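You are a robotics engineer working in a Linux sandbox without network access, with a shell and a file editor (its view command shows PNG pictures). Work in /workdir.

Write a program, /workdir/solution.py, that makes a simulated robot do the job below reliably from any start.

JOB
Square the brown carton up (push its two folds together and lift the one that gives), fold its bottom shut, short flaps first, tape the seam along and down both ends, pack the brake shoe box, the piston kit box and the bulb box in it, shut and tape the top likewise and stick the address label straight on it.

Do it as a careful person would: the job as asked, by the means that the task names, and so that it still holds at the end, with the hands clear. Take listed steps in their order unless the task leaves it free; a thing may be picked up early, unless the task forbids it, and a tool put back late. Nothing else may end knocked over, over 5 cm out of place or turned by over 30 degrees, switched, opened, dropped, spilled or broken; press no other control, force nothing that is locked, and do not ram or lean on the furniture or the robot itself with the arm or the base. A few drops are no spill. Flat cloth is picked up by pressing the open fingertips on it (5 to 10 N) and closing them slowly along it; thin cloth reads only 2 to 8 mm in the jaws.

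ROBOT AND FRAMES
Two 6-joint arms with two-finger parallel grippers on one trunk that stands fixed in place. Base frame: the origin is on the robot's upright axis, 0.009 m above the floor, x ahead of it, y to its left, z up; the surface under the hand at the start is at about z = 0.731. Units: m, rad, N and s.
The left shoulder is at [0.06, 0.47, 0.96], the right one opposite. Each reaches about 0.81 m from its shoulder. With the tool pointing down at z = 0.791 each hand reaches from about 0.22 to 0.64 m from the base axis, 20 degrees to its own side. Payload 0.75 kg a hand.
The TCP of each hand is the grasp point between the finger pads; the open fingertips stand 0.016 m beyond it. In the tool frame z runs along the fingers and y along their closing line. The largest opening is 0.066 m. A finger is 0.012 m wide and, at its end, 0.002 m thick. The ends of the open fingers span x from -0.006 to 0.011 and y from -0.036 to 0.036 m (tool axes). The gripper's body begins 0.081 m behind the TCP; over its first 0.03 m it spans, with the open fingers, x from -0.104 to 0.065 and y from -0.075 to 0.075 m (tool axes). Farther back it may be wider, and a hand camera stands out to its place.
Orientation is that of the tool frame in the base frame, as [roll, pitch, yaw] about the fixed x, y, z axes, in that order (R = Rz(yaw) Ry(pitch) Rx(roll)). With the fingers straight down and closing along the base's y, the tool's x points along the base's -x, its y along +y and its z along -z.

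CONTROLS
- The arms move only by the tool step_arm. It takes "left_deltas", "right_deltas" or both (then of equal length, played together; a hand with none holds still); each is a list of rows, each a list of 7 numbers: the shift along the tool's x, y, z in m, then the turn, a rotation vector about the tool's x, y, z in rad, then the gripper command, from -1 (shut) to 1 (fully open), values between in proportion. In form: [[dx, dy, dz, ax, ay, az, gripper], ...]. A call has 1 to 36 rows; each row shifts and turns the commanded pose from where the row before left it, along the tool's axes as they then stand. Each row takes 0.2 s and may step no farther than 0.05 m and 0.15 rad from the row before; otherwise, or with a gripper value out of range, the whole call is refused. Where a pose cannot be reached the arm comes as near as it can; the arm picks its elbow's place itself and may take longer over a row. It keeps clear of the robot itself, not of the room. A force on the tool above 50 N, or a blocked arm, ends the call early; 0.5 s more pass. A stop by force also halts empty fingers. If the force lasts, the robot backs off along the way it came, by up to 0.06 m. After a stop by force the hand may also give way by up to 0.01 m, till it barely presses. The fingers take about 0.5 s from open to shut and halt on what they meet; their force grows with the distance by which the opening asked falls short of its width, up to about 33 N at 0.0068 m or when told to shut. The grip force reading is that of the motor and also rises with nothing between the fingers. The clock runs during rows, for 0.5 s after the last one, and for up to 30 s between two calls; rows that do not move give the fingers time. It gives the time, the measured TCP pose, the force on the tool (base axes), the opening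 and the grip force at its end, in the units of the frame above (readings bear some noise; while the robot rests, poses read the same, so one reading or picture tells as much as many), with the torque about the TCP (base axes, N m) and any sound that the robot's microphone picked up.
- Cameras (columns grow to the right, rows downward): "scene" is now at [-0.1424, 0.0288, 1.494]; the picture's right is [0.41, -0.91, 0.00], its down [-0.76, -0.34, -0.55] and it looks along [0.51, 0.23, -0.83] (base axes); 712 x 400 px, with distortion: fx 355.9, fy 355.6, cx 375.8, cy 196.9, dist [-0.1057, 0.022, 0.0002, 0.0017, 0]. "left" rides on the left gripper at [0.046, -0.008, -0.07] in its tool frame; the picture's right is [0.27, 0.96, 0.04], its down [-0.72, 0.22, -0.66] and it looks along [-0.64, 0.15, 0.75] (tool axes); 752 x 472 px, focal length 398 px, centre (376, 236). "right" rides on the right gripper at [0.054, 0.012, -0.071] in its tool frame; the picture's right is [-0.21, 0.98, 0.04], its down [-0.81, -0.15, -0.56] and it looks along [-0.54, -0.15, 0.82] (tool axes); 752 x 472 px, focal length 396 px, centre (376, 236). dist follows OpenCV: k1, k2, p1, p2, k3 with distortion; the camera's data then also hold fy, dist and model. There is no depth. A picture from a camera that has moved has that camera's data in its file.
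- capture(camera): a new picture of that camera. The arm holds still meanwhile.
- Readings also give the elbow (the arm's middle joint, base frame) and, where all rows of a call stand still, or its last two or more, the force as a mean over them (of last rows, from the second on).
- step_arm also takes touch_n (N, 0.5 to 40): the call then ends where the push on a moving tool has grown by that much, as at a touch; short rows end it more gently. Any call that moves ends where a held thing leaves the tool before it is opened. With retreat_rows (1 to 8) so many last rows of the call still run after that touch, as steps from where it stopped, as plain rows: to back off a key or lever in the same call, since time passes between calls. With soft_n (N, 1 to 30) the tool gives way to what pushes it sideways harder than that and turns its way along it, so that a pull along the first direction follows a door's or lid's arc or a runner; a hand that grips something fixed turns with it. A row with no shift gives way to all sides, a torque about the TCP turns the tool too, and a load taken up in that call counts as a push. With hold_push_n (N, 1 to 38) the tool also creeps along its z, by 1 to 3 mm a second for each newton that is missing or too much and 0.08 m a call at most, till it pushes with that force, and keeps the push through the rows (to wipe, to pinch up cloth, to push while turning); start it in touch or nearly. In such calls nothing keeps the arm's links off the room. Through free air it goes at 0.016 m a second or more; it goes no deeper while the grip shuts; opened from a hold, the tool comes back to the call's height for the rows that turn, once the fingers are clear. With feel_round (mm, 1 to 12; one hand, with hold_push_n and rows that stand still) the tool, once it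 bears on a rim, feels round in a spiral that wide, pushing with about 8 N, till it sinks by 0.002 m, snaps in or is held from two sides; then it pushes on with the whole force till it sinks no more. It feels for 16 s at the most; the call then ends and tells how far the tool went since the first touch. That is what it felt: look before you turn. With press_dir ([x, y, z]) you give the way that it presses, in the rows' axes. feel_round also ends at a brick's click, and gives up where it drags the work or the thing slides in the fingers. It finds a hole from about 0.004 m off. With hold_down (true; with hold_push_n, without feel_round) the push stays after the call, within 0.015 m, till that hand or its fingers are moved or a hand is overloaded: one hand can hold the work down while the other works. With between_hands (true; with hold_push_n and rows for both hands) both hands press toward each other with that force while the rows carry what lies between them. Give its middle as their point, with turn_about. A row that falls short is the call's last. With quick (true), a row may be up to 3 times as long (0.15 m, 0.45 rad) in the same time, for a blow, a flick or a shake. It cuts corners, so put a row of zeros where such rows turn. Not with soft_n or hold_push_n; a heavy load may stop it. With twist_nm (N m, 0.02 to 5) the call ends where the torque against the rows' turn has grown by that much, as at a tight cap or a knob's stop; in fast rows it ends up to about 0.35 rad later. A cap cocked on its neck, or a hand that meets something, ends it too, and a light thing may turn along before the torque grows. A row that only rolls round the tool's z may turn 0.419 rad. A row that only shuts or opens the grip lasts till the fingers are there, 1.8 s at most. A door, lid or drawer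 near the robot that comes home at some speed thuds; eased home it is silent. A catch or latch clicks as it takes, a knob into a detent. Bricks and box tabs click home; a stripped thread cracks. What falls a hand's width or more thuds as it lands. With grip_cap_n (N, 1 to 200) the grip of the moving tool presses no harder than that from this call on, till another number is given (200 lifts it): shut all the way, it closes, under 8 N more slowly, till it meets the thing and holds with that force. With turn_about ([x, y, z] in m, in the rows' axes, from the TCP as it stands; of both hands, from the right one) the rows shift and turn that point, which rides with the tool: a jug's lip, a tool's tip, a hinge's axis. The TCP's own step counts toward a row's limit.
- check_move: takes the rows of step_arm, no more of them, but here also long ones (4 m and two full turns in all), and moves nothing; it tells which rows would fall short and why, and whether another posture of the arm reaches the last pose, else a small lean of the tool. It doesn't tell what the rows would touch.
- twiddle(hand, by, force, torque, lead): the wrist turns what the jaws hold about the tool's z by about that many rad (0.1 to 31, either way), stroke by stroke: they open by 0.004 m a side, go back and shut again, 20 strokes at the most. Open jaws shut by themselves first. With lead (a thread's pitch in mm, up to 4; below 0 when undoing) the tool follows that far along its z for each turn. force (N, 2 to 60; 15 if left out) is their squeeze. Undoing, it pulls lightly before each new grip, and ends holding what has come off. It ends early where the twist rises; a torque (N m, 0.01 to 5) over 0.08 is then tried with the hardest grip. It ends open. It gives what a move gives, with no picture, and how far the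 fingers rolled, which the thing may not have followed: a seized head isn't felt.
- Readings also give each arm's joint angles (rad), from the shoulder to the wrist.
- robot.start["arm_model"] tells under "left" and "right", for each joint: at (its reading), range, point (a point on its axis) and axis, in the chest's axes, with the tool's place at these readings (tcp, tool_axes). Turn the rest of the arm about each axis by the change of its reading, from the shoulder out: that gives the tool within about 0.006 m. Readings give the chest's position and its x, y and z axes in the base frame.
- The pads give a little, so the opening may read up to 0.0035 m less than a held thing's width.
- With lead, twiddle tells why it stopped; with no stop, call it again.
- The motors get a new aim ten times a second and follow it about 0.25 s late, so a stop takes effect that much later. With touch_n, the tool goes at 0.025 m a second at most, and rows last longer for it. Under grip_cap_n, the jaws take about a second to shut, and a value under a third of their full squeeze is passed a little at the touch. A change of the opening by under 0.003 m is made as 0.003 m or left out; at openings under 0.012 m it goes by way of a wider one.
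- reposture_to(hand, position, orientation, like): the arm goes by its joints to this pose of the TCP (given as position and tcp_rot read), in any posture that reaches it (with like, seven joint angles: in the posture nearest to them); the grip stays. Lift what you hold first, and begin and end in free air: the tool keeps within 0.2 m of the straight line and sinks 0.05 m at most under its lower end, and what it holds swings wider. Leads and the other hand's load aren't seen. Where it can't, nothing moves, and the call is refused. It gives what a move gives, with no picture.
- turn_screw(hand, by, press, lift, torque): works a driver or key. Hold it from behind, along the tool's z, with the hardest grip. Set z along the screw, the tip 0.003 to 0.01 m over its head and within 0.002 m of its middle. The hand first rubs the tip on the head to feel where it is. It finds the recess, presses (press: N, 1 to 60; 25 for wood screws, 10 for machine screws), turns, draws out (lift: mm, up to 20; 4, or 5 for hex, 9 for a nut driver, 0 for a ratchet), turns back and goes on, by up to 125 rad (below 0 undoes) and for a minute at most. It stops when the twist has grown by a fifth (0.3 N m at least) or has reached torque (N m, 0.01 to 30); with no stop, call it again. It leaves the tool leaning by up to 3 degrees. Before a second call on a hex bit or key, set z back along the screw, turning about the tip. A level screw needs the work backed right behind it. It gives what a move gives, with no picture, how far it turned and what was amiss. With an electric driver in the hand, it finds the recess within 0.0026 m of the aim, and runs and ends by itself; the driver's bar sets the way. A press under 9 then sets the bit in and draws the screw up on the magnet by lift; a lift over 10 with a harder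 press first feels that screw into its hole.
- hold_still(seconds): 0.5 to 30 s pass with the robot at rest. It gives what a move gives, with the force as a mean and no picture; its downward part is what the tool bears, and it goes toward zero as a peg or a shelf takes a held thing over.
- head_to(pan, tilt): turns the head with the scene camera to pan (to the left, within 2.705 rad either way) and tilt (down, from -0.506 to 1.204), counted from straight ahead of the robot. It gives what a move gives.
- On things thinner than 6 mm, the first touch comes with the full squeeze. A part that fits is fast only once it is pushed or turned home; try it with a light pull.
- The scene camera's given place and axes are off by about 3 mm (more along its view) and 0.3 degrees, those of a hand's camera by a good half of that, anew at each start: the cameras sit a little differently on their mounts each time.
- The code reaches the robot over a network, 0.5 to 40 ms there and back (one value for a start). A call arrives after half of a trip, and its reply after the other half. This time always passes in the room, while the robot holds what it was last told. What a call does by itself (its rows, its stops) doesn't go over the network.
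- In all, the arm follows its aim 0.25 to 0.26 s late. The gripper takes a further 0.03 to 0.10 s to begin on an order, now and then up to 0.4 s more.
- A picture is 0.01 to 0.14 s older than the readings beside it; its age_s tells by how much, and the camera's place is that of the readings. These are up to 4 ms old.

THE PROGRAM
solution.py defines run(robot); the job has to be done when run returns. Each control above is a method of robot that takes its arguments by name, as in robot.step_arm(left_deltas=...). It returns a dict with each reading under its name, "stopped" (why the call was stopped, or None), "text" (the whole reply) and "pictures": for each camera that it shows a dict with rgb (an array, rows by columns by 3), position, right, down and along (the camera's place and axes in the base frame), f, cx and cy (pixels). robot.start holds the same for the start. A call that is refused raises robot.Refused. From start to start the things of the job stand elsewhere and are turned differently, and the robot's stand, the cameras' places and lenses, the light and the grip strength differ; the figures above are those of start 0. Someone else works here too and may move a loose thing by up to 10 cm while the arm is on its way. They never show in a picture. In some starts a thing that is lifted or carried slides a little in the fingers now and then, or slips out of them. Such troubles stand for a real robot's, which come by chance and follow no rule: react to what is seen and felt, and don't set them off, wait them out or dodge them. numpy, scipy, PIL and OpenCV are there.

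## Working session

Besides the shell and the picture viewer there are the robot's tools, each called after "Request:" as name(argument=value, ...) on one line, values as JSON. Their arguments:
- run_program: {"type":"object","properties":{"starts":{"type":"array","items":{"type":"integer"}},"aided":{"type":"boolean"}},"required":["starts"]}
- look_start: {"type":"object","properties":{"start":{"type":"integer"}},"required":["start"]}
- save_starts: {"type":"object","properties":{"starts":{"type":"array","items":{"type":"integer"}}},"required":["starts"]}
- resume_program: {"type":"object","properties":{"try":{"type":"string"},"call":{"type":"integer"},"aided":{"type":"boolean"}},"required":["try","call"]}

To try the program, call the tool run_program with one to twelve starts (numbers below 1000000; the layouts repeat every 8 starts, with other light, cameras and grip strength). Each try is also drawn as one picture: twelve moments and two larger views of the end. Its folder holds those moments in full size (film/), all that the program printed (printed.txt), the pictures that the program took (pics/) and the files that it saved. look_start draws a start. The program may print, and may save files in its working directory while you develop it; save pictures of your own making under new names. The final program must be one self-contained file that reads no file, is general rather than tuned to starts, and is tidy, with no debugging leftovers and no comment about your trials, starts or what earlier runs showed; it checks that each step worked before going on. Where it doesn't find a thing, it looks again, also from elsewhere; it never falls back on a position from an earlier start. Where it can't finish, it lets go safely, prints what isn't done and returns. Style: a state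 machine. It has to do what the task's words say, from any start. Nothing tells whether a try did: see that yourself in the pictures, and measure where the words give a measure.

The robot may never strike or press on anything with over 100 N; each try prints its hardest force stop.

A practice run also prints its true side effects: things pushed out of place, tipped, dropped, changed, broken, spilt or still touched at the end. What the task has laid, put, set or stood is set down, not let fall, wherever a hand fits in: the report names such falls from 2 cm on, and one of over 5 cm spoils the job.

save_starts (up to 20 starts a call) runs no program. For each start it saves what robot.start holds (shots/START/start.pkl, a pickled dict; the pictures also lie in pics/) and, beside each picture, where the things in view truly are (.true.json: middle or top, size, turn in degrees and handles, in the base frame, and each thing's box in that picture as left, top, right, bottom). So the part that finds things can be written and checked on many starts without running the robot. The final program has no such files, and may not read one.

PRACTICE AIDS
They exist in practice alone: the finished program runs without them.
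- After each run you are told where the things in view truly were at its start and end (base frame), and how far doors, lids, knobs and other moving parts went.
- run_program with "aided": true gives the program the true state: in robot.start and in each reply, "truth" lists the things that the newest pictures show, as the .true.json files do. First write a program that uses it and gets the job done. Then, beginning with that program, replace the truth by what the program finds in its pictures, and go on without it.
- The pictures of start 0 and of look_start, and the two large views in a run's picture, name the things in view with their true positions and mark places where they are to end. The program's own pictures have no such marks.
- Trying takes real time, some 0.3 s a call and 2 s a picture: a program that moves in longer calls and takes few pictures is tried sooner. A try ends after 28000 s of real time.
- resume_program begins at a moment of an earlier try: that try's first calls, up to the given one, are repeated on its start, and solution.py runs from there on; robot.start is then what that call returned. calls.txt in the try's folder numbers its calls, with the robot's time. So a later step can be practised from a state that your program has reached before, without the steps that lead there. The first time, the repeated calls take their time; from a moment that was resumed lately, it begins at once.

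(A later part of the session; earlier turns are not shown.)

```bash
cd /workdir && cat p/a_geom.py
```

```text
"""Erects, packs, tapes and labels a carton with two arms. Units: m, rad, N; names ending in _deg hold degrees."""
from collections import Counter
from contextlib import suppress
from dataclasses import dataclass, replace
from functools import cache

import cv2
import numpy as np
from scipy.ndimage import gaussian_filter1d, map_coordinates, maximum_filter1d
from scipy.optimize import minimize
from scipy.spatial import ConvexHull
from scipy.spatial.transform import Rotation

# ---------------------------------------------------------------- geometry

rad, deg, sin, cos, norm = np.radians, np.degrees, np.sin, np.cos, np.linalg.norm
X, Y, Z = np.eye(3)


def vec(*values):
    return np.array(values, float)


def unit(v):
    return v / norm(v)


def turn(axis, angle):
    x, y, z = axis
    k = np.array([[0, -z, y], [z, 0, -x], [-y, x, 0]])
    return np.eye(3) + sin(angle) * k + (1 - cos(angle)) * k @ k


def from_rotvec(v):
    angle = norm(v)
    return turn(v / angle, angle) if angle > 1e-12 else np.eye(3)


def to_rotvec(R):
    return Rotation.from_matrix(R).as_rotvec()


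def wrap(angle, period=2 * np.pi):
    return (angle + period / 2) % period - period / 2


def heading(v):
    return np.arctan2(v[1], v[0])


def level(angle):
    return vec(cos(angle), sin(angle), 0)


def axes(z, x):
    """Tool axes with the fingers along z and the camera on the side of x."""
    z = unit(z)
    x = unit(x - z * (x @ z))
    return np.column_stack([x, np.cross(z, x), z])


def dipped(direction, dip_deg):
    """A level direction, tipped downward."""
    return direction * cos(rad(dip_deg)) - Z * sin(rad(dip_deg))


def mix(a, b, s):
    return [x + (y - x) * s for x, y in zip(a, b)]


@dataclass
class Pose:
    """A frame in the base frame; for a hand, gap is the opening of its jaws (None leaves them)."""
    p: np.ndarray
    R: np.ndarray
    gap: float = None

    def at(self, x, y, z):
        return self.p + self.R @ vec(x, y, z)

    def __matmul__(self, local):
        return replace(local, p=self.at(*local.p), R=self.R @ local.R)

    def inverse(self):
        return Pose(-self.R.T @ self.p, self.R.T)

    def moved(self, shift):
        return replace(self, p=self.p + shift)

    def back(self, distance):
        return self.moved(-self.R[:, 2] * distance)

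    def toward(self, other, s):
        return Pose(self.p + (other.p - self.p) * s, self.R @ from_rotvec(to_rotvec(self.R.T @ other.R) * s), other.gap)


def nudge(change, pivot=np.zeros(3)):
    """A shift by change[:3] and a turn about a pivot by change[3:]."""
    R = from_rotvec(change[3:])
    return Pose(change[:3] + pivot - R @ pivot, R)


def fingertips(point, R, gap=None, x=0.004, y=0.0):
    """The hand pose that puts the spot (x, y) of the fingers' end plane on a point."""
    return Pose(point - R @ vec(x, y, 0.016), R, gap)


class Trouble(Exception):
    """A step did not work."""


def require(condition, trouble):
    if not condition:
        raise Trouble(trouble)


# ---------------------------------------------------------------- arms

HANDS = ('left', 'right')
SIDE = {'left': -1.0, 'right': 1.0}
SHOULDER = {'left': vec(0.06, 0.47, 0.96), 'right': vec(0.06, -0.47, 0.96)}
UPPER_ARM, FOREARM, HAND, ELBOW_CRANK = 0.30586, 0.3, 0.19974, 0.196
JOINT_LOW = vec(-3.054, -1.815, 0.035, -3.054, -1.8326, -3.054)
JOINT_HIGH = vec(3.054, 1.2217, 3.1067, 3.054, 2.199, 3.054)
JOINT_FRICTION = vec(0.0023, 0.0155, 0.0078, 0.0017, 0.0035, 0.0038)
JOINT_SAG = vec(0, 0.047, 0.021, 0.1, 0.12, 0)
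JOINT_STIFFNESS = vec(160, 280, 330, 40, 160, 20)
WIDE = 0.066


def forward(hand, q):
    s = SIDE[hand]
    base = turn(Z, s * q[0])
    forearm = base @ turn(Y, q[1] + q[2])
    R = forearm @ turn(Z, s * q[3]) @ turn(Y, q[4]) @ turn(Z, s * q[5])
    upper = base @ vec(sin(q[1] + ELBOW_CRANK), 0, cos(q[1] + ELBOW_CRANK))
    return Pose(SHOULDER[hand] + upper * UPPER_ARM + forearm[:, 2] * FOREARM + R[:, 2] * HAND, R)


def joint_torques(hand, q, lever, force):
    """The torques that exert a force at a point given in the tool's axes."""
    point = forward(hand, q).at(*lever)
    return np.array([force @ (forward(hand, q + step).at(*lever) - point) for step in np.eye(6) * 1e-5]) / 1e-5


def spare_reach(hand, pose):
    return UPPER_ARM + FOREARM - norm(pose.at(0, 0, -HAND) - SHOULDER[hand])


def postures(hand, pose):
    """The two sets of joint angles that reach a pose: wrist bent one way or the other."""
    require(spare_reach(hand, pose) > 0, f'the {hand} hand cannot reach that far')
    s, wrist = SIDE[hand], pose.at(0, 0, -HAND) - SHOULDER[hand]
    bend = np.arccos((wrist @ wrist - UPPER_ARM ** 2 - FOREARM ** 2) / (2 * UPPER_ARM * FOREARM))
    lift = np.arctan2(norm(wrist[:2]), wrist[2]) - np.arctan2(FOREARM * sin(bend), UPPER_ARM + FOREARM * cos(bend))
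    M = (turn(Z, heading(wrist)) @ turn(Y, lift + bend)).T @ pose.R
    arm = [s * heading(wrist), lift - ELBOW_CRANK, bend + ELBOW_CRANK]
    a, b, c = s * heading(M[:, 2]), np.arccos(np.clip(M[2, 2], -1, 1)), s * np.arctan2(M[2, 1], -M[2, 0])
    return vec(*arm, a, b, c), vec(*arm, wrap(a + np.pi), -b, wrap(c + np.pi))


def joint_room(q):
    return np.min(np.minimum(q - JOINT_LOW, JOINT_HIGH - q))


def joint_path(hand, q, poses):
    path = []
    for pose in poses:
        q = q + min((wrap(option - q) for option in postures(hand, pose)), key=lambda change: np.abs(change).sum())
        path.append(q)


def best_posture(hand, poses):
    """Joint angles at the first pose from which the others are followed farthest from the joints' ends."""
    poses = poses[:1] + [a.toward(b, s / 6) for a, b in zip(poses, poses[1:]) for s in range(1, 7)]

    def merit(q):
        return min(joint_room(joint_path(hand, q, poses)), 0.5) - 0.05 * abs(q[3])
    return max(postures(hand, poses[0]), key=merit)


class Arms:
    """Moves both arms, allowing for friction, sag, the offsets of the joints' readings and how each arm sits on the trunk."""

    def __init__(self, robot):
        self.robot = robot
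        self.reply = robot.start
        self.offset, self.lead = ({hand: np.zeros(6) for hand in HANDS} for _ in range(2))
        self.seat = {hand: nudge(np.zeros(6)) for hand in HANDS}
        self.aim = {hand: self.joints(hand) for hand in HANDS}
        self.sent = {hand: forward(hand, self.reading(hand)) for hand in HANDS}
        self.gap = {hand: WIDE for hand in HANDS}
        self.heard = ''

    def reading(self, hand):
        return np.delete(self.reply[hand + '_joint angles'], 2)

    def joints(self, hand):
        return self.reading(hand) + self.offset[hand]

    def pose(self, hand):
        return self.seat[hand] @ forward(hand, self.joints(hand))

    def goal(self, hand):
        return self.seat[hand] @ forward(hand, self.aim[hand])

    def path(self, hand, poses):
        return joint_path(hand, self.aim[hand], [self.seat[hand].inverse() @ pose for pose in poses])

    def solids(self, hand):
        return [solid(self.seat[hand], 0, 1, part) for part in arm_solids(hand, self.joints(hand), self.width(hand))]

    def lag(self, hand):
        """How far the hand stays behind its goal, as when it presses on something."""
        return self.goal(hand).p - self.pose(hand).p

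    def width(self, hand):
        return self.reply[hand + '_gripper_width']

    def pressing(self, hand, pose, force, point=None):
        """The goal at which the soft arm, stopped at that pose, presses with that force at a point."""
        q = self.path(hand, [pose])[0]
        lever = vec(0.004, 0, 0.016) if point is None else pose.R.T @ (point - pose.p)
        return replace(self.seat[hand] @ forward(hand, q + joint_torques(hand, q, lever, force) / JOINT_STIFFNESS), gap=pose.gap)

    def command(self, hand):
        """The joint readings to ask for so that the arm comes to rest on its aim."""
        sag = JOINT_SAG * joint_torques(hand, self.aim[hand], (0, 0, -0.14), Z)
        return np.clip(self.aim[hand] - self.offset[hand] + self.lead[hand] + sag, JOINT_LOW + 0.02, JOINT_HIGH - 0.02)

    def reposture(self, hand, q):
        """Goes to joint angles by the robot's own planner, which also sets the commanded pose outright."""
        self.aim[hand], self.lead[hand] = q, np.zeros(6)
        asked = self.command(hand)
        pose = self.sent[hand] = forward(hand, asked)
        self.reply = self.robot.reposture_to(hand=hand, position=pose.p.tolist(), like=np.insert(asked, 2, 0).tolist(),
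                                             orientation=Rotation.from_matrix(pose.R).as_euler('xyz').tolist())

    def take_up(self, hand):
        """Takes up the command where the arm stands."""
        try:
            self.reposture(hand, self.joints(hand))
        except self.robot.Refused:
            self.sent[hand] = forward(hand, self.reading(hand))

    def follow(self, paths, gaps=None, **options):
        """Plays joint paths of equal length."""
        rows = {hand: [] for hand in paths}
        for i in range(min(map(len, paths.values()))):
            goals, pieces = {}, 1
            for hand, path in paths.items():
                pull = self.lead[hand] + (path[i] - self.aim[hand]) * JOINT_FRICTION / 0.001
                self.lead[hand], self.aim[hand] = np.clip(pull, -JOINT_FRICTION, JOINT_FRICTION), path[i]
                if gaps and gaps[hand][i] is not None:
                    self.gap[hand] = gaps[hand][i]
                a, b = self.sent[hand], forward(hand, self.command(hand))
                pieces = max(pieces, 1 + int(max(norm(b.p - a.p) / 0.045, norm(to_rotvec(a.R.T @ b.R)) / 0.14)))
                goals[hand] = b
            for hand, goal in goals.items():
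                for left in range(pieces, 0, -1):
                    a, b = self.sent[hand], self.sent[hand].toward(goal, 1 / left)
                    row = [*a.R.T @ (b.p - a.p), *to_rotvec(a.R.T @ b.R), min(1, 2 * self.gap[hand] / WIDE - 1)]
                    rows[hand].append([float(value) for value in row])
                    self.sent[hand] = b
        count = min(map(len, rows.values()))
        for part in np.array_split(np.arange(count), -(-count // 36)):
            deltas = {hand + '_deltas': [rows[hand][i] for i in part] for hand in rows}
            self.reply = self.robot.step_arm(**deltas, **options)
            self.heard += ''.join(line for line in self.reply['text'].split('\n') if line.startswith('heard'))
            stopped = self.reply['stopped']
            if stopped or 'out of reach' in self.reply['text']:
                for hand in rows:
                    self.take_up(hand)
                require(not stopped, stopped)
                return

    def swing(self, **targets):
        """Moves through free air by the joints. A target is joint angles, a pose, or a list of the poses to come."""
        ends, count = {}, 1
        for hand, target in targets.items():
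            target = [target] if isinstance(target, Pose) else target
            if isinstance(target, list):
                self.gap[hand] = self.gap[hand] if target[0].gap is None else target[0].gap
                target = best_posture(hand, [self.seat[hand].inverse() @ pose for pose in target])
            start = self.aim[hand]
            if start[4] * target[4] < 0:
                before, after = sorted(np.clip((vec(-0.2, 0.2) - start[4]) / (target[4] - start[4]), 0, 1))
                self.swing(**{hand: start + (target - start) * before})
                self.reposture(hand, start + (target - start) * after)
            change = np.abs(target - self.aim[hand]) / vec(0.07, 0.08, 0.1, 0.13, 0.13, 0.13)
            ends[hand], count = target, max(count, 1 + int(change.max()))
        shares = [*np.arange(1, count + 1) / (count + 0.3), 1, 1]
        self.follow({hand: [self.aim[hand] + (end - self.aim[hand]) * s for s in shares] for hand, end in ends.items()})

    def sweep(self, poses_at, count, rest=1, **options):
        """Follows poses_at(s), a pose for each moving hand, as s goes from 0 to 1."""
        steps = [poses_at(min(1, i / count)) for i in range(1, count + rest + 1)]
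        poses = {hand: [step[hand] for step in steps] for hand in steps[0]}
        self.follow({hand: self.path(hand, poses[hand]) for hand in poses},
                    {hand: [pose.gap for pose in poses[hand]] for hand in poses}, **options)

    def line(self, step=0.02, left=None, right=None, **options):
        ends = {hand: (self.goal(hand), pose) for hand, pose in zip(HANDS, (left, right)) if pose}
        count = 1 + int(max(max(norm(b.p - a.p) / step, norm(to_rotvec(a.R.T @ b.R)) / 0.08) for a, b in ends.values()))
        self.sweep(lambda s: {hand: a.toward(b, s) for hand, (a, b) in ends.items()}, count, **options)

    def jaws(self, hand, gap, force=200):
        self.follow({hand: [self.aim[hand]] * 4}, {hand: [gap] * 4}, grip_cap_n=force)
        return self.width(hand)

    def withdraw(self, hand, back, clear):
        """Draws a hand back along its fingers and up toward a clear height, as far as it reaches."""
        start = self.pose(hand).back(back)
        for share in (0, 0.5, 1):
            pose = start.moved(Z * share * max(0, clear - start.p[2]))
            if room(hand, pose, []) > 0:
                self.line(0.012, **{hand: pose})
```

```bash
cd /workdir && cat p/b_things.py
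```

```text
# ---------------------------------------------------------------- the things, as sets of convex solids

LENGTH, WIDTH, HEIGHT, CARD, FLAP = 0.22, 0.15, 0.101, 0.004, 0.0755
NEAR, RIGHT, FAR, LEFT = range(4)
LYING, STANDING, UPRIGHT = WIDTH / 2 + CARD, HEIGHT / 2 + FLAP, (HEIGHT + CARD) / 2

GUN_GRIP = Pose(vec(-0.041, -0.017, 0.009), np.diag([1.0, -1, -1]))
GUN_ROLLER, ROLLER_RADIUS, GUN_THICKNESS, GUN_WEIGHT = vec(0.141, -0.05, 0), 0.0125, 0.058, 3.5

LABEL_LENGTH, LABEL_WIDTH, FEEDER_HEIGHT = 0.114, 0.076, 0.0755

BROWN, ORANGE, WHITE = vec(1, 0, -1), vec(0.5, -0.2, -0.3), vec(0.1, 0.1, 0.1)
BLUE, RED, YELLOW = vec(-0.6, 0, 0.6), vec(0.6, -0.9, 0.3), vec(0, 0.6, -0.6)
BOXES = {'brake shoe box': (BLUE, vec(0.115, 0.055, 0.042)), 'piston kit box': (RED, vec(0.075, 0.055, 0.045)),
         'bulb box': (YELLOW, vec(0.075, 0.038, 0.038))}

CUBE = np.array([(x, y, z) for x in (-0.5, 0.5) for y in (-0.5, 0.5) for z in (-0.5, 0.5)])
HANDLE = np.vstack([CUBE * (vec(0.1205, 0.0148, 0.026) + axis * 0.007) for axis in (X, Y, Z)])
DECK = vec(-0.13, 0, 0.54) + CUBE * (0.6, 1.2, 0.6)
DRUM = np.array([level(angle) / 2 + Z * z for angle in np.arange(24) * np.pi / 12 for z in (-0.5, 0.5)])
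FINGER = np.array([(x, y, z) for z, xs, thickness in ((16, (-4, 11), 2), (-30, (-17, 24), 20), (-52, (-25, 30), 24), (-79, (-17, 24), 24))
                   for x in xs for y in (0, thickness)]) / 1000
MOTOR = np.array([(x, y, z) for x, z in ((-100, -98), (-117, -126), (-74, -146), (-38, -140), (-38, -120)) for y in (-25, 25)]) / 1000


def solid(frame, middle, size, form=CUBE):
    return frame.p + (middle + form * size) @ frame.R.T


def hand_solids(pose, gap):
    fingers = [solid(pose, Y * side * gap / 2, (1, side, 1), FINGER) for side in (-1, 1)]
    return fingers + [solid(pose, (0.004, 0, -0.092), (0.041, 0.15, 0.025)), solid(pose, (0.045, 0, -0.084), (0.041, 0.042, 0.022)),
                      solid(pose, 0, 1, MOTOR), solid(pose, (-0.005, 0, -0.165), (0.066, 0.06, 0.14))]


@cache
def hand_points(gap):
    """Spots along the edges of a hand, in its own axes."""
    faces = np.vstack([part[ConvexHull(part).simplices] for part in hand_solids(Pose(np.zeros(3), np.eye(3)), gap)])
    return np.unique(np.linspace(faces, np.roll(faces, 1, 1), 9).reshape(-1, 3).round(4), axis=0)


def arm_solids(hand, q, gap):
    base = turn(Z, SIDE[hand] * q[0])
    upper = Pose(SHOULDER[hand], base @ turn(Y, q[1] + ELBOW_CRANK))
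    lower = Pose(upper.at(0, 0, UPPER_ARM), base @ turn(Y, q[1] + q[2]))
    return hand_solids(forward(hand, q), gap) + [solid(link, Z * 0.14, (0.07, 0.08, 0.36)) for link in (lower, upper)]


def distance(points, block):
    """How near the points come to a solid made from CUBE; below zero if one is inside."""
    edges = block[[4, 2, 1]] - block[0]
    lengths = norm(edges, axis=1)
    beyond = np.abs((points - block.mean(0)) @ edges.T) / lengths - lengths / 2
    return np.min(norm(np.maximum(beyond, 0), axis=1) + np.minimum(beyond.max(1), 0))


def room(hand, pose, blocks):
    """The least of a hand pose's margins: to the end of its reach, to its joints' ends and to the blocks."""
    reach = spare_reach(hand, pose) - 0.008
    if reach <= 0:
        return reach
    points = solid(pose, 0, 1, hand_points(round(pose.gap or 0, 3)))
    return min(reach, max(map(joint_room, postures(hand, pose))) / 6, *(distance(points, block) for block in (DECK, *blocks)))


def roomiest(hand, poses, blocks, enough=0.008):
    """The first of the poses that has enough room, or else the one with the most."""
    return max(poses, key=lambda pose: min(room(hand, pose, blocks), enough))


@dataclass
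class Thing:
    p: np.ndarray
    R: np.ndarray
    shape: np.ndarray = 0.0
    name: str = ''
    at = Pose.at
    surround, print_size, likeness, turn_deg = 13, 0, 0.55, 45
    spread = (0.02, 0.02, 0, 0.2)

    def varied(self, change):
        """The thing shifted by change[:3], turned by change[3] and reshaped by the rest."""
        return replace(self, p=self.p + change[:3], R=turn(Z, change[3]) @ self.R, shape=self.shape + change[4:] if len(change) > 4 else self.shape)

    def near(self, other, within, within_deg):
        return norm(self.p - other.p) < within and self.R[:, 0] @ other.R[:, 0] > cos(rad(within_deg))

    def blocks(self):
        """The room that the hands keep out of."""
        return self.solids()


@dataclass
class Carton(Thing):
    """p is the tube's middle; R has x along the long walls and z toward the end that is worked on.

    shape holds the angle between the walls, those of the four flaps at that end and that of the other end's near flap."""
    name: str = 'carton'
    colour = BROWN
    spread = (0.02, 0.02, 0, 0.2, 0.1, 0.15, 0.15, 0.15, 0.15, 0.04)

    def wall(self, side):
        """The middle of a wall, with x along it and y inward."""
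        along = (X, level(self.shape[0]), -X, -level(self.shape[0]))
        R = self.R @ turn(Z, heading(along[side]))
        return Pose(self.p + self.R @ along[side - 1] * (WIDTH, LENGTH)[side % 2] / 2 - R[:, 1] * CARD / 2, R)

    def flap(self, side, angle, end=1):
        """The middle of a flap's crease, with z along the flap as it stands at that angle."""
        wall = self.wall(side)
        return Pose(wall.at(0, 0, end * (HEIGHT / 2 - CARD * (side % 2))), wall.R @ turn(X, -end * angle))

    def varied(self, change):
        """As the angle between the walls changes, the near wall stays where it is."""
        moved, reshaped = super().varied(change[:4]), super().varied(change)
        return replace(reshaped, p=reshaped.p + moved.wall(NEAR).p - reshaped.wall(NEAR).p)

    def flap_deg(self, side):
        return deg(self.shape[1 + side])

    def folded(self, *flaps_deg):
        return replace(self, shape=vec(self.shape[0], *rad(flaps_deg), self.shape[5]))

    def sprung_back(self):
        return self.folded(*np.minimum(deg(self.shape[1:5]), (48, 88, 0.55 * self.flap_deg(FAR) if self.flap_deg(FAR) > 60 else 50, 88)))

    def lid(self):
        """The middle of the seam once the flaps are shut."""
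        return Pose(self.at(0, 0, (HEIGHT + CARD) / 2), self.R)

    def solids(self):
        panels = []
        for side, length in enumerate((LENGTH, WIDTH) * 2):
            panels.append(solid(self.wall(side), 0, (length, CARD, HEIGHT - 2 * CARD * (side % 2))))
            for end, angle in ((1, self.shape[1 + side]), (-1, self.shape[5] if side == NEAR else np.pi / 2 * (self.shape[5] > 1))):
                panels.append(solid(self.flap(side, angle, end), Z * end * FLAP / 2, (length - 0.0063, CARD, FLAP)))
        return panels

    def blocks(self):
        corners = (np.vstack(self.solids()) - self.p) @ self.R
        return [solid(self, (corners.max(0) + corners.min(0)) / 2, np.ptp(corners, axis=0))]


class Box(Thing):
    """p is the middle of its foot; shape is its size over the usual one."""
    surround, likeness, turn_deg = 7, 0.72, 90
    spread = (0.01, 0.01, 0, 0.2, 0.04)

    @property
    def colour(self):
        return BOXES[self.name][0]

    @property
    def size(self):
        return BOXES[self.name][1] * self.shape

    @property
    def hold(self):
        """The fingertips' distance from its end and top and the hand's dip with which both fit in the carton and it hangs level."""
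        return (0.044, 0.012, 70) if self.size[0] > 0.1 else (0.036, 0.016, 65)

    def solids(self):
        return [solid(self, Z * self.size[2] / 2, self.size)]

    def patches(self, eye):
        """How much colour its parts add: its top and its front bear white letters and a white band."""
        parts = [(1, (0, 0, 0.5), (1, 1, 1)), (-1, (0, -0.2, 1), (1, 0.38, 0)), (-0.3, (0, 0.23, 1), (0.88, 0.26, 0))]
        if (eye - self.p) @ self.R[:, 1] < -self.size[1] / 2:
            parts += [(-1, (0, -0.5, 0.3), (1, 0, 0.38)), (-0.3, (0, -0.5, 0.73), (0.88, 0, 0.26))]
        return [(shade, solid(self, 0.98 * self.size * middle, 0.98 * self.size * size)) for shade, middle, size in parts]


@dataclass
class Gun(Thing):
    """Lies on its side, with x from the handle toward the roller."""
    name: str = 'tape gun'
    colour, likeness, turn_deg = ORANGE, 0.65, 180

    def solids(self):
        return [solid(self, (-0.088, -0.017, 0), 1, HANDLE), solid(self, (0.036, 0.0105, 0.001), (0.107, 0.107, 0.048), DRUM)]

    def blocks(self):
        parts = (-0.088, -0.017, 0.13, 0.022), (0.036, 0.01, 0.106, 0.07), (0.036, 0.01, 0.07, 0.106), (0.11, -0.03, 0.085, 0.065)
        return [solid(self, (x, y, 0), (length, width, GUN_THICKNESS)) for x, y, length, width in parts]


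class HeldGun(Gun):
    """shape is the angle by which it has swivelled in the jaws."""
    spread = (0.1,)

    def varied(self, change):
        pose = Pose(self.p, self.R) @ swivel(change[0])
        return replace(self, p=pose.p, R=pose.R, shape=self.shape + change[0])


def swivel(angle):
    return nudge(vec(0, 0, 0, 0, angle, 0), GUN_GRIP.at(0.004, 0, 0.008))


@dataclass
class Label(Thing):
    """x runs along it, away from the end that hangs over the feeder."""
    name: str = 'label'
    colour, surround, print_size = WHITE, 61, 0.008

    def solids(self):
        return [solid(self, 0, (LABEL_LENGTH, LABEL_WIDTH, 0))]

    def blocks(self):
        parts = (0.0265, 0.118, 0.12), (0, LABEL_LENGTH, LABEL_WIDTH)
        return [solid(self, (x, 0, -FEEDER_HEIGHT / 2), (length, width, FEEDER_HEIGHT)) for x, length, width in parts]
```

```bash
cd /workdir && cat p/c_eyes.py
```

```text
# ---------------------------------------------------------------- eyes

CAMERAS = ('left', 'right', 'scene')
OFFSET_SPREAD = vec(0.008, 0.007, 0.005, 0.04, 0.04, 0.04)
SEAT_SPREAD = vec(0.004, 0.004, 0.001, 0.006, 0.006, 0.001)
MOUNT_SPREAD = np.outer([0.5, 0.5, 1.3], [0.002, 0.002, 0.004, 0.004, 0.004, 0.004])


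class View:
    """A picture and the place that it was taken from."""

    def __init__(self, name, picture, arms, mount_error):
        self.name, self.tints = name, {}
        self.rgb = cv2.GaussianBlur(np.asarray(picture['rgb'], np.float32), (0, 0), 0.6)
        self.lens = np.array([[picture['f'], 0, picture['cx'] - 0.5], [0, picture.get('fy', picture['f']), picture['cy'] - 0.5], [0, 0, 1]])
        self.distortion = vec(*picture.get('dist', [0] * 5))
        self.given = Pose(vec(*picture['position']), np.column_stack([picture[axis] for axis in ('right', 'down', 'along')]))
        self.reading = arms.reading(name) if name in HANDS else None
        self.place(arms, mount_error)
        self.blind = np.zeros(self.rgb.shape[:2], np.uint8)
        for hand in HANDS:
            self.ignore(arms.solids(hand)[:2 if hand == name else None], 17 if name in HANDS else 5)

    def place(self, arms, mount_error):
        name, self.camera = self.name, self.given @ nudge(mount_error)
        if name in HANDS:
            self.camera = arms.seat[name] @ forward(name, self.reading + arms.offset[name]) @ forward(name, self.reading).inverse() @ self.camera

    def project(self, points):
        x, y, z = ((points - self.camera.p) @ self.camera.R).T
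        x, y = x / np.maximum(z, 0.002), y / np.maximum(z, 0.002)
        k1, k2, p1, p2, k3 = self.distortion
        r = np.minimum(x * x + y * y, 2.0)
        gain = 1 + r * (k1 + r * (k2 + r * k3)) + 2 * (p1 * y + p2 * x)
        return np.stack([x * gain + p2 * r, y * gain + p1 * r], -1) * self.lens.diagonal()[:2] + self.lens[:2, 2]

    def on_level(self, pixel, z):
        flat = cv2.undistortPoints(vec(*pixel).reshape(1, 1, 2), self.lens, self.distortion).ravel()
        ray = self.camera.R @ vec(*flat, 1)
        return self.camera.p + ray * (z - self.camera.p[2]) / ray[2]

    def cover(self, solids):
        mask = np.zeros_like(self.blind)
        for corners in solids:
            if np.max((corners - self.camera.p) @ self.camera.R[:, 2]) > 0:
                cv2.fillConvexPoly(mask, cv2.convexHull(np.int32(self.project(corners).clip(-2e4, 2e4).round())), 1)
        return mask

    def ignore(self, solids, margin=5):
        self.blind |= cv2.dilate(self.cover(solids), np.ones((margin, margin)))

    def tint(self, thing):
        """How much of a thing's colour each pixel has, measured against the light around it, with its print filled in."""
        if thing.name not in self.tints:
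            tint = np.float32(self.rgb @ thing.colour) / (cv2.blur(self.rgb.sum(2), (thing.surround, thing.surround)) + 30)
            span = 1 + 2 * int(thing.print_size * self.lens[0, 0] / norm(thing.p - self.camera.p) / 2)
            self.tints[thing.name] = cv2.morphologyEx(tint, cv2.MORPH_CLOSE, cv2.getStructuringElement(cv2.MORPH_ELLIPSE, (span, span)))
        return self.tints[thing.name]

    def outline(self, solids):
        """Spots on the solids' outline, as weights of their corners, with the outward normals in the picture."""
        corners = np.vstack(solids)
        weights, normals, hulls = [np.zeros((0, len(corners)))], [np.zeros((0, 2))], []
        for own in np.split(np.eye(len(corners)), np.cumsum([len(part) for part in solids])[:-1]):
            if np.min((own @ corners - self.camera.p) @ self.camera.R[:, 2]) < 0.01:
                continue
            own = own[cv2.convexHull(np.float32(self.project(own @ corners)), returnPoints=False).ravel()]
            pixels, sides = self.project(own @ corners), []
            for a, b, start, step in zip(own, np.roll(own, -1, 0), pixels, np.roll(pixels, -1, 0) - pixels):
                normal, count = vec(step[1], -step[0]) / (norm(step) + 1e-9), min(30, round(norm(step) / 3))
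                sides.append([*normal, normal @ start])
                weights.append(a + np.outer(np.arange(0.5, count) / max(count, 1), b - a))
                normals.append(np.tile(normal, (count, 1)))
            hulls.append(np.array(sides))
        weights, normals = np.vstack(weights), np.vstack(normals)
        pixels = self.project(weights @ corners)
        free = sample(self.blind, pixels, order=0, cval=1) == 0
        for sides in hulls:
            for out in (0.4, 2.5):
                free &= np.max((pixels + normals * out) @ sides[:, :2].T - sides[:, 2], axis=1) > 0
        return weights[free], normals[free]

    def edges(self, thing, reach):
        """Pairs spots on a thing's outline with the pixels within reach at which its colour ends."""
        solids = thing.solids()
        weights, normals = self.outline(solids)
        pixels, steps = self.project(weights @ np.vstack(solids)), np.arange(-reach - 3, reach + 3.1, 0.5)
        lines = pixels[:, None] + normals[:, None] * steps[:, None]
        drop = -gaussian_filter1d(sample(self.tint(thing), lines, order=1, mode='nearest'), 2, order=1, mode='nearest')
        hidden = maximum_filter1d(sample(self.blind, lines, order=0, cval=1), 9) > 0
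        peak = (drop >= maximum_filter1d(drop, 3)) & (drop > 0.005) & ~hidden & (np.abs(steps) <= reach)
        merit = peak * (np.minimum(drop, 0.016) + 0.2 * drop) * (1 - 0.4 * (steps / reach) ** 2)
        rows = np.flatnonzero(peak.any(1))
        best = merit[rows].argmax(1)
        before, top, after = (drop[rows, best + i] for i in (-1, 0, 1))
        out = steps[best] + 0.25 * (before - after) / (before - 2 * top + after - 1e-9)
        return Edges(self, weights[rows], normals[rows], pixels[rows] + normals[rows] * out[:, None], len(pixels))


@dataclass
class Edges:
    view: View
    weights: np.ndarray
    normals: np.ndarray
    pixels: np.ndarray
    sought: int

    def misfit(self, corners):
        return np.sum((self.view.project(self.weights @ corners) - self.pixels) * self.normals, axis=1)


def sample(image, pixels, **options):
    return map_coordinates(image, [pixels[..., 1], pixels[..., 0]], **options)


def solve(misfit, x, scale):
    """Figures of unit spread that leave the least misfit, where strays well beyond scale count for little."""
    start = misfit(x)
    slope = np.column_stack([misfit(x + step) - start for step in np.eye(len(x)) * 1e-3]) * 1e3
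    step = np.zeros(len(x))
    for _ in range(12):
        weighted = slope.T / (scale ** 2 + (start + slope @ step) ** 2)
        step = -np.linalg.solve(weighted @ slope + np.eye(len(x)), weighted @ start + x)
    return x + step


def search(view, thing, turns_deg, radius):
    """The thing moved to where, within a radius, its shape stands out best in its colour."""
    seen = np.float32(1 - view.blind)
    tint = np.clip(view.tint(thing), 0, 0.16) * seen
    zone = cv2.erode(view.cover([solid(Pose(thing.p, np.eye(3)), 0, (2 * radius, 2 * radius, 0), DRUM)]), None)
    best, found = -np.inf, thing
    for angle in rad(turns_deg):
        turned = thing.varied(vec(0, 0, 0, angle))
        inside = view.cover(turned.solids())
        whole = cv2.dilate(inside, np.ones((11, 11)))
        x, y, width, height = cv2.boundingRect(whole)
        if not width:
            continue
        means = []
        for part, unseen in ((inside, 0), (whole - inside, 0.08)):
            kernel = np.float32(part[y:y + height, x:x + width]) / part.sum()
            total, share = (cv2.filter2D(image, -1, kernel, borderType=cv2.BORDER_CONSTANT) for image in (tint, seen))
            means.append((total + unseen * 0.2 * (1 - share)) / (0.2 + 0.8 * share))
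        contrast = np.where(zone, means[0] - means[1], -np.inf)
        row, column = np.unravel_index(contrast.argmax(), contrast.shape)
        if contrast[row, column] > best:
            shift = vec(column - x - width // 2, row - y - height // 2)
            best, found = contrast[row, column], replace(turned, p=view.on_level(view.project(thing.p) + shift, thing.p[2]))
    return found


def refine(view, thing, *more_views):
    """Fits a thing's outline to pictures, and gives the share of the outline that is found there."""
    if isinstance(thing, Box):
        return match(view, thing)
    basis = np.diag(thing.spread)[np.nonzero(thing.spread)]
    x = np.zeros(len(basis))

    def misfit(values):
        corners = np.vstack(thing.varied(values @ basis).solids())
        return np.concatenate([edges.misfit(corners) for edges in found])

    for close, distant in ((20, 8), (14, 6), (8, 4), (4, 2.5), (2.5, 2.5)):
        found = [each.edges(thing.varied(x @ basis), close if each.name in HANDS else distant) for each in (view, *more_views)]
        x = solve(misfit, x, (close if view.name in HANDS else distant) / 4)
    return thing.varied(x @ basis), np.sum(np.abs(misfit(x)) < 1.25) / max(20, sum(edges.sought for edges in found))


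def match(view, box):
    """Fits a box's print to a picture, either way round, and gives how well the two agree."""
    stride = 3 if view.name in HANDS else 1
    window = view.cover([solid(box, Z * 0.02, box.size + (0.06, 0.06, 0))]) > view.blind
    pixels = np.argwhere(window[::stride, ::stride])[:, ::-1] * stride
    if len(pixels) < 200:
        return box, 0.0
    tint = sample(cv2.blur(view.tint(box), (stride, stride)), pixels, order=0)
    tint = np.maximum(tint, np.median(tint))

    def placed(values):
        return replace(box, shape=1.0).varied(np.insert(values, 2, 0) * box.spread)

    def unlikeness(values):
        picture = np.zeros(len(pixels))
        for shade, corners in placed(values).patches(view.camera.p):
            sides = ConvexHull(view.project(corners), qhull_options='QJ').equations
            picture += shade * np.clip(0.5 - np.max(sides[:, :2] @ pixels.T + sides[:, 2:], axis=0) / (2 + stride), 0, 1)
        picture -= picture.mean()
        return 0.001 * values[3] ** 2 - picture @ tint / (norm(picture) * norm(tint - tint.mean()) + 1e-9)

    starts = [vec(0, 0, angle / box.spread[3], 0) + np.eye(5, 4) - 0.2 for angle in (0, np.pi)]
    best = min((minimize(unlikeness, start[0], method='Nelder-Mead', options={'initial_simplex': start, 'xatol': 0.02}) for start in starts), key=lambda fit: fit.fun)
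    return placed(best.x), -best.fun


def locate(view, thing):
    """Seeks a thing on the part of the table around the place where it is thought to be."""
    thing = search(view, thing, range(-thing.turn_deg, thing.turn_deg + 1, 15), 0.29)
    return refine(view, search(view, thing, range(-9, 10, 3), 0.04))


def table_edge(view, middle):
    """A frame on the table's front edge with x inward: the line across which the top's colour ends."""
    def colours(points):
        pixels = view.project(points.reshape(-1, 3))
        return np.stack([sample(plane, pixels, order=1) for plane in view.rgb.transpose(2, 0, 1)], -1), sample(view.blind, pixels, order=0) == 0

    rgb, seen = colours(middle + np.mgrid[-0.05:0.1:0.01, -0.35:0.35:0.01, 0:1].T)
    top = np.median(rgb[seen], axis=0)
    strip = np.mgrid[-0.0225:0.025:0.005, -0.35:0.3:0.02, 0:1].T.reshape(-1, 3)

    def contrast(frame):
        rgb, seen = colours(solid(frame, 0, 1, strip))
        return np.sum(np.sign(strip[:, 0]) * seen * (np.exp(-(norm(rgb / top - 1, axis=1) / 0.4) ** 2) - 0.5))
    return max((Pose(middle - X * away, turn(Z, angle)) for away in np.arange(0.06, 0.24, 0.005) for angle in rad(range(-30, 31, 2))), key=contrast)


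def tape_runs(view, start, end, across):
    """Whether a line is taped all along: the tape is much less blue than the card beside it."""
    points = np.linspace(start, end, 2 + int(norm(end - start) / 0.006))[:, None] + np.linspace(-0.05, 0.05, 21)[:, None] * across
    pixels = view.project(points.reshape(-1, 3))
    red, blue = (sample(view.rgb[..., plane], pixels, order=1).reshape(-1, 21) for plane in (0, 2))
    paleness = blue / (red + 1)
    share = np.median(paleness[:, 8:13], axis=1) / np.median(paleness[:, np.r_[:3, -3:0]])
    log('  tape', I_(share * 100))  #D
    return np.all(share < 0.85)


class Eyes:
    def __init__(self, robot, arms):
        self.robot, self.arms = robot, arms
        self.mount_error = {camera: np.zeros(6) for camera in CAMERAS}

    def view(self, camera='scene'):
        self.arms.reply = {**self.arms.reply, **self.robot.capture(camera=camera)}
        return View(camera, self.arms.reply['pictures'][camera], self.arms, self.mount_error[camera])

    def face(self, point=None, attempt=0):
        """Turns the head to a point, or straight ahead."""
        self.arms.reply = self.robot.head_to(pan=0.0 if point is None else float(heading(point)), tilt=(0.95, 0.85, 1.05)[attempt % 3])

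    def find_carton(self, view):
        carton = Carton(vec(0.42, -0.08, 0.745), np.column_stack([-Y, Z, -X]), rad([2, 0, 0, 0, 0, 0]))
        found, share = locate(view, carton)
        return found.varied(vec(0, 0, 0, 0, *carton.shape - found.shape))

    def follow(self, *guesses, camera='scene', masks=()):
        """The guess that fits best, as it stands now; what is not where it was is sought, also with the head turned."""
        thing = guesses[0]
        for attempt in range(3 if camera == 'scene' else 1):
            if attempt:
                self.face(thing.p, attempt)
            view = self.view(camera)
            view.ignore(masks, 3)
            fits = [(*refine(view, guess), guess) for guess in guesses]
            if max(fit[1] for fit in fits) < 0.85:
                fits += [(*locate(view, guess), guess) for guess in guesses]
            found, share, _ = max(fits, key=lambda fit: fit[1] - 2 * min(0.06, norm(fit[0].p - fit[2].p)) * (len(guesses) > 1))
            seen(thing, found, share)  #D
            if attempt:
                self.face()
            if share > thing.likeness:
                return found
        raise Trouble(f'the {thing.name} is not to be seen as it should stand')

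    def confirm(self, thing, camera='scene', within=0.01):
        """Makes sure, just before a touch, that nobody has moved the thing, and gives it as seen now."""
        found, share = refine(self.view(camera), thing)
        seen(thing, found, share, 'confirm')  #D
        require(share > 0.8 * thing.likeness and norm(found.p - thing.p) < within, f'the {thing.name} has moved')
        return found

    def find_rest(self, carton):
        """The table's front edge, the gun, the label and the boxes; each is masked once it is found."""
        middle, masks, things = vec(*carton.p[:2], carton.wall(NEAR).p[2] - CARD / 2), carton.solids(), []
        for guess in (Gun(middle + vec(0.03, -0.35, GUN_THICKNESS / 2), np.eye(3)),
                      *[Box(middle + vec(0.05, 0.3, 0), np.eye(3), 1.0, name) for name in BOXES],
                      Label(middle + vec(0.2, 0.33, FEEDER_HEIGHT), np.eye(3))):
            things.append(self.follow(guess, masks=masks))
            masks += things[-1].blocks()
        view = self.view()
        view.ignore([*masks, DECK + Z * 0.05])
        return table_edge(view, middle), things[0], things[-1], things[1:-1]

    def calibrate(self, views, carton):
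        """Finds the errors of the arms and cameras and the flat carton's place that explain all the views."""
        arms, found = self.arms, []
        asked = {hand: arms.aim[hand] - arms.offset[hand] for hand in HANDS}
        spread = np.r_[OFFSET_SPREAD, OFFSET_SPREAD, SEAT_SPREAD, SEAT_SPREAD, MOUNT_SPREAD.ravel(), 0.02, 0.02, 0.015, 0.05]

        def assume(values):
            errors = (values * spread)[:-4].reshape(-1, 6)
            arms.offset, self.mount_error = dict(zip(HANDS, errors)), dict(zip(CAMERAS, errors[4:]))
            arms.seat = {hand: nudge(error, SHOULDER[hand]) for hand, error in zip(HANDS, errors[2:])}
            for view in views:
                view.place(arms, self.mount_error[view.name])
            return carton.varied((values * spread)[-4:])

        def misfits(values):
            corners = np.vstack(assume(values).solids())
            return [edges.misfit(corners) for edges in found]

        x = np.zeros(len(spread))
        for reach in (50, 30, 16, 8, 4, 2):
            moved = assume(x)
            found = [view.edges(moved, reach if view.name in HANDS else min(reach, 8)) for view in views]
            x = solve(lambda values: np.concatenate(misfits(values)), x, reach / 3)
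        shares = [np.sum(np.abs(misfit) < 1.5) / max(20, edges.sought) for misfit, edges in zip(misfits(x), found)]
        arms.aim = {hand: asked[hand] + arms.offset[hand] for hand in HANDS}
        return assume(x), shares
```

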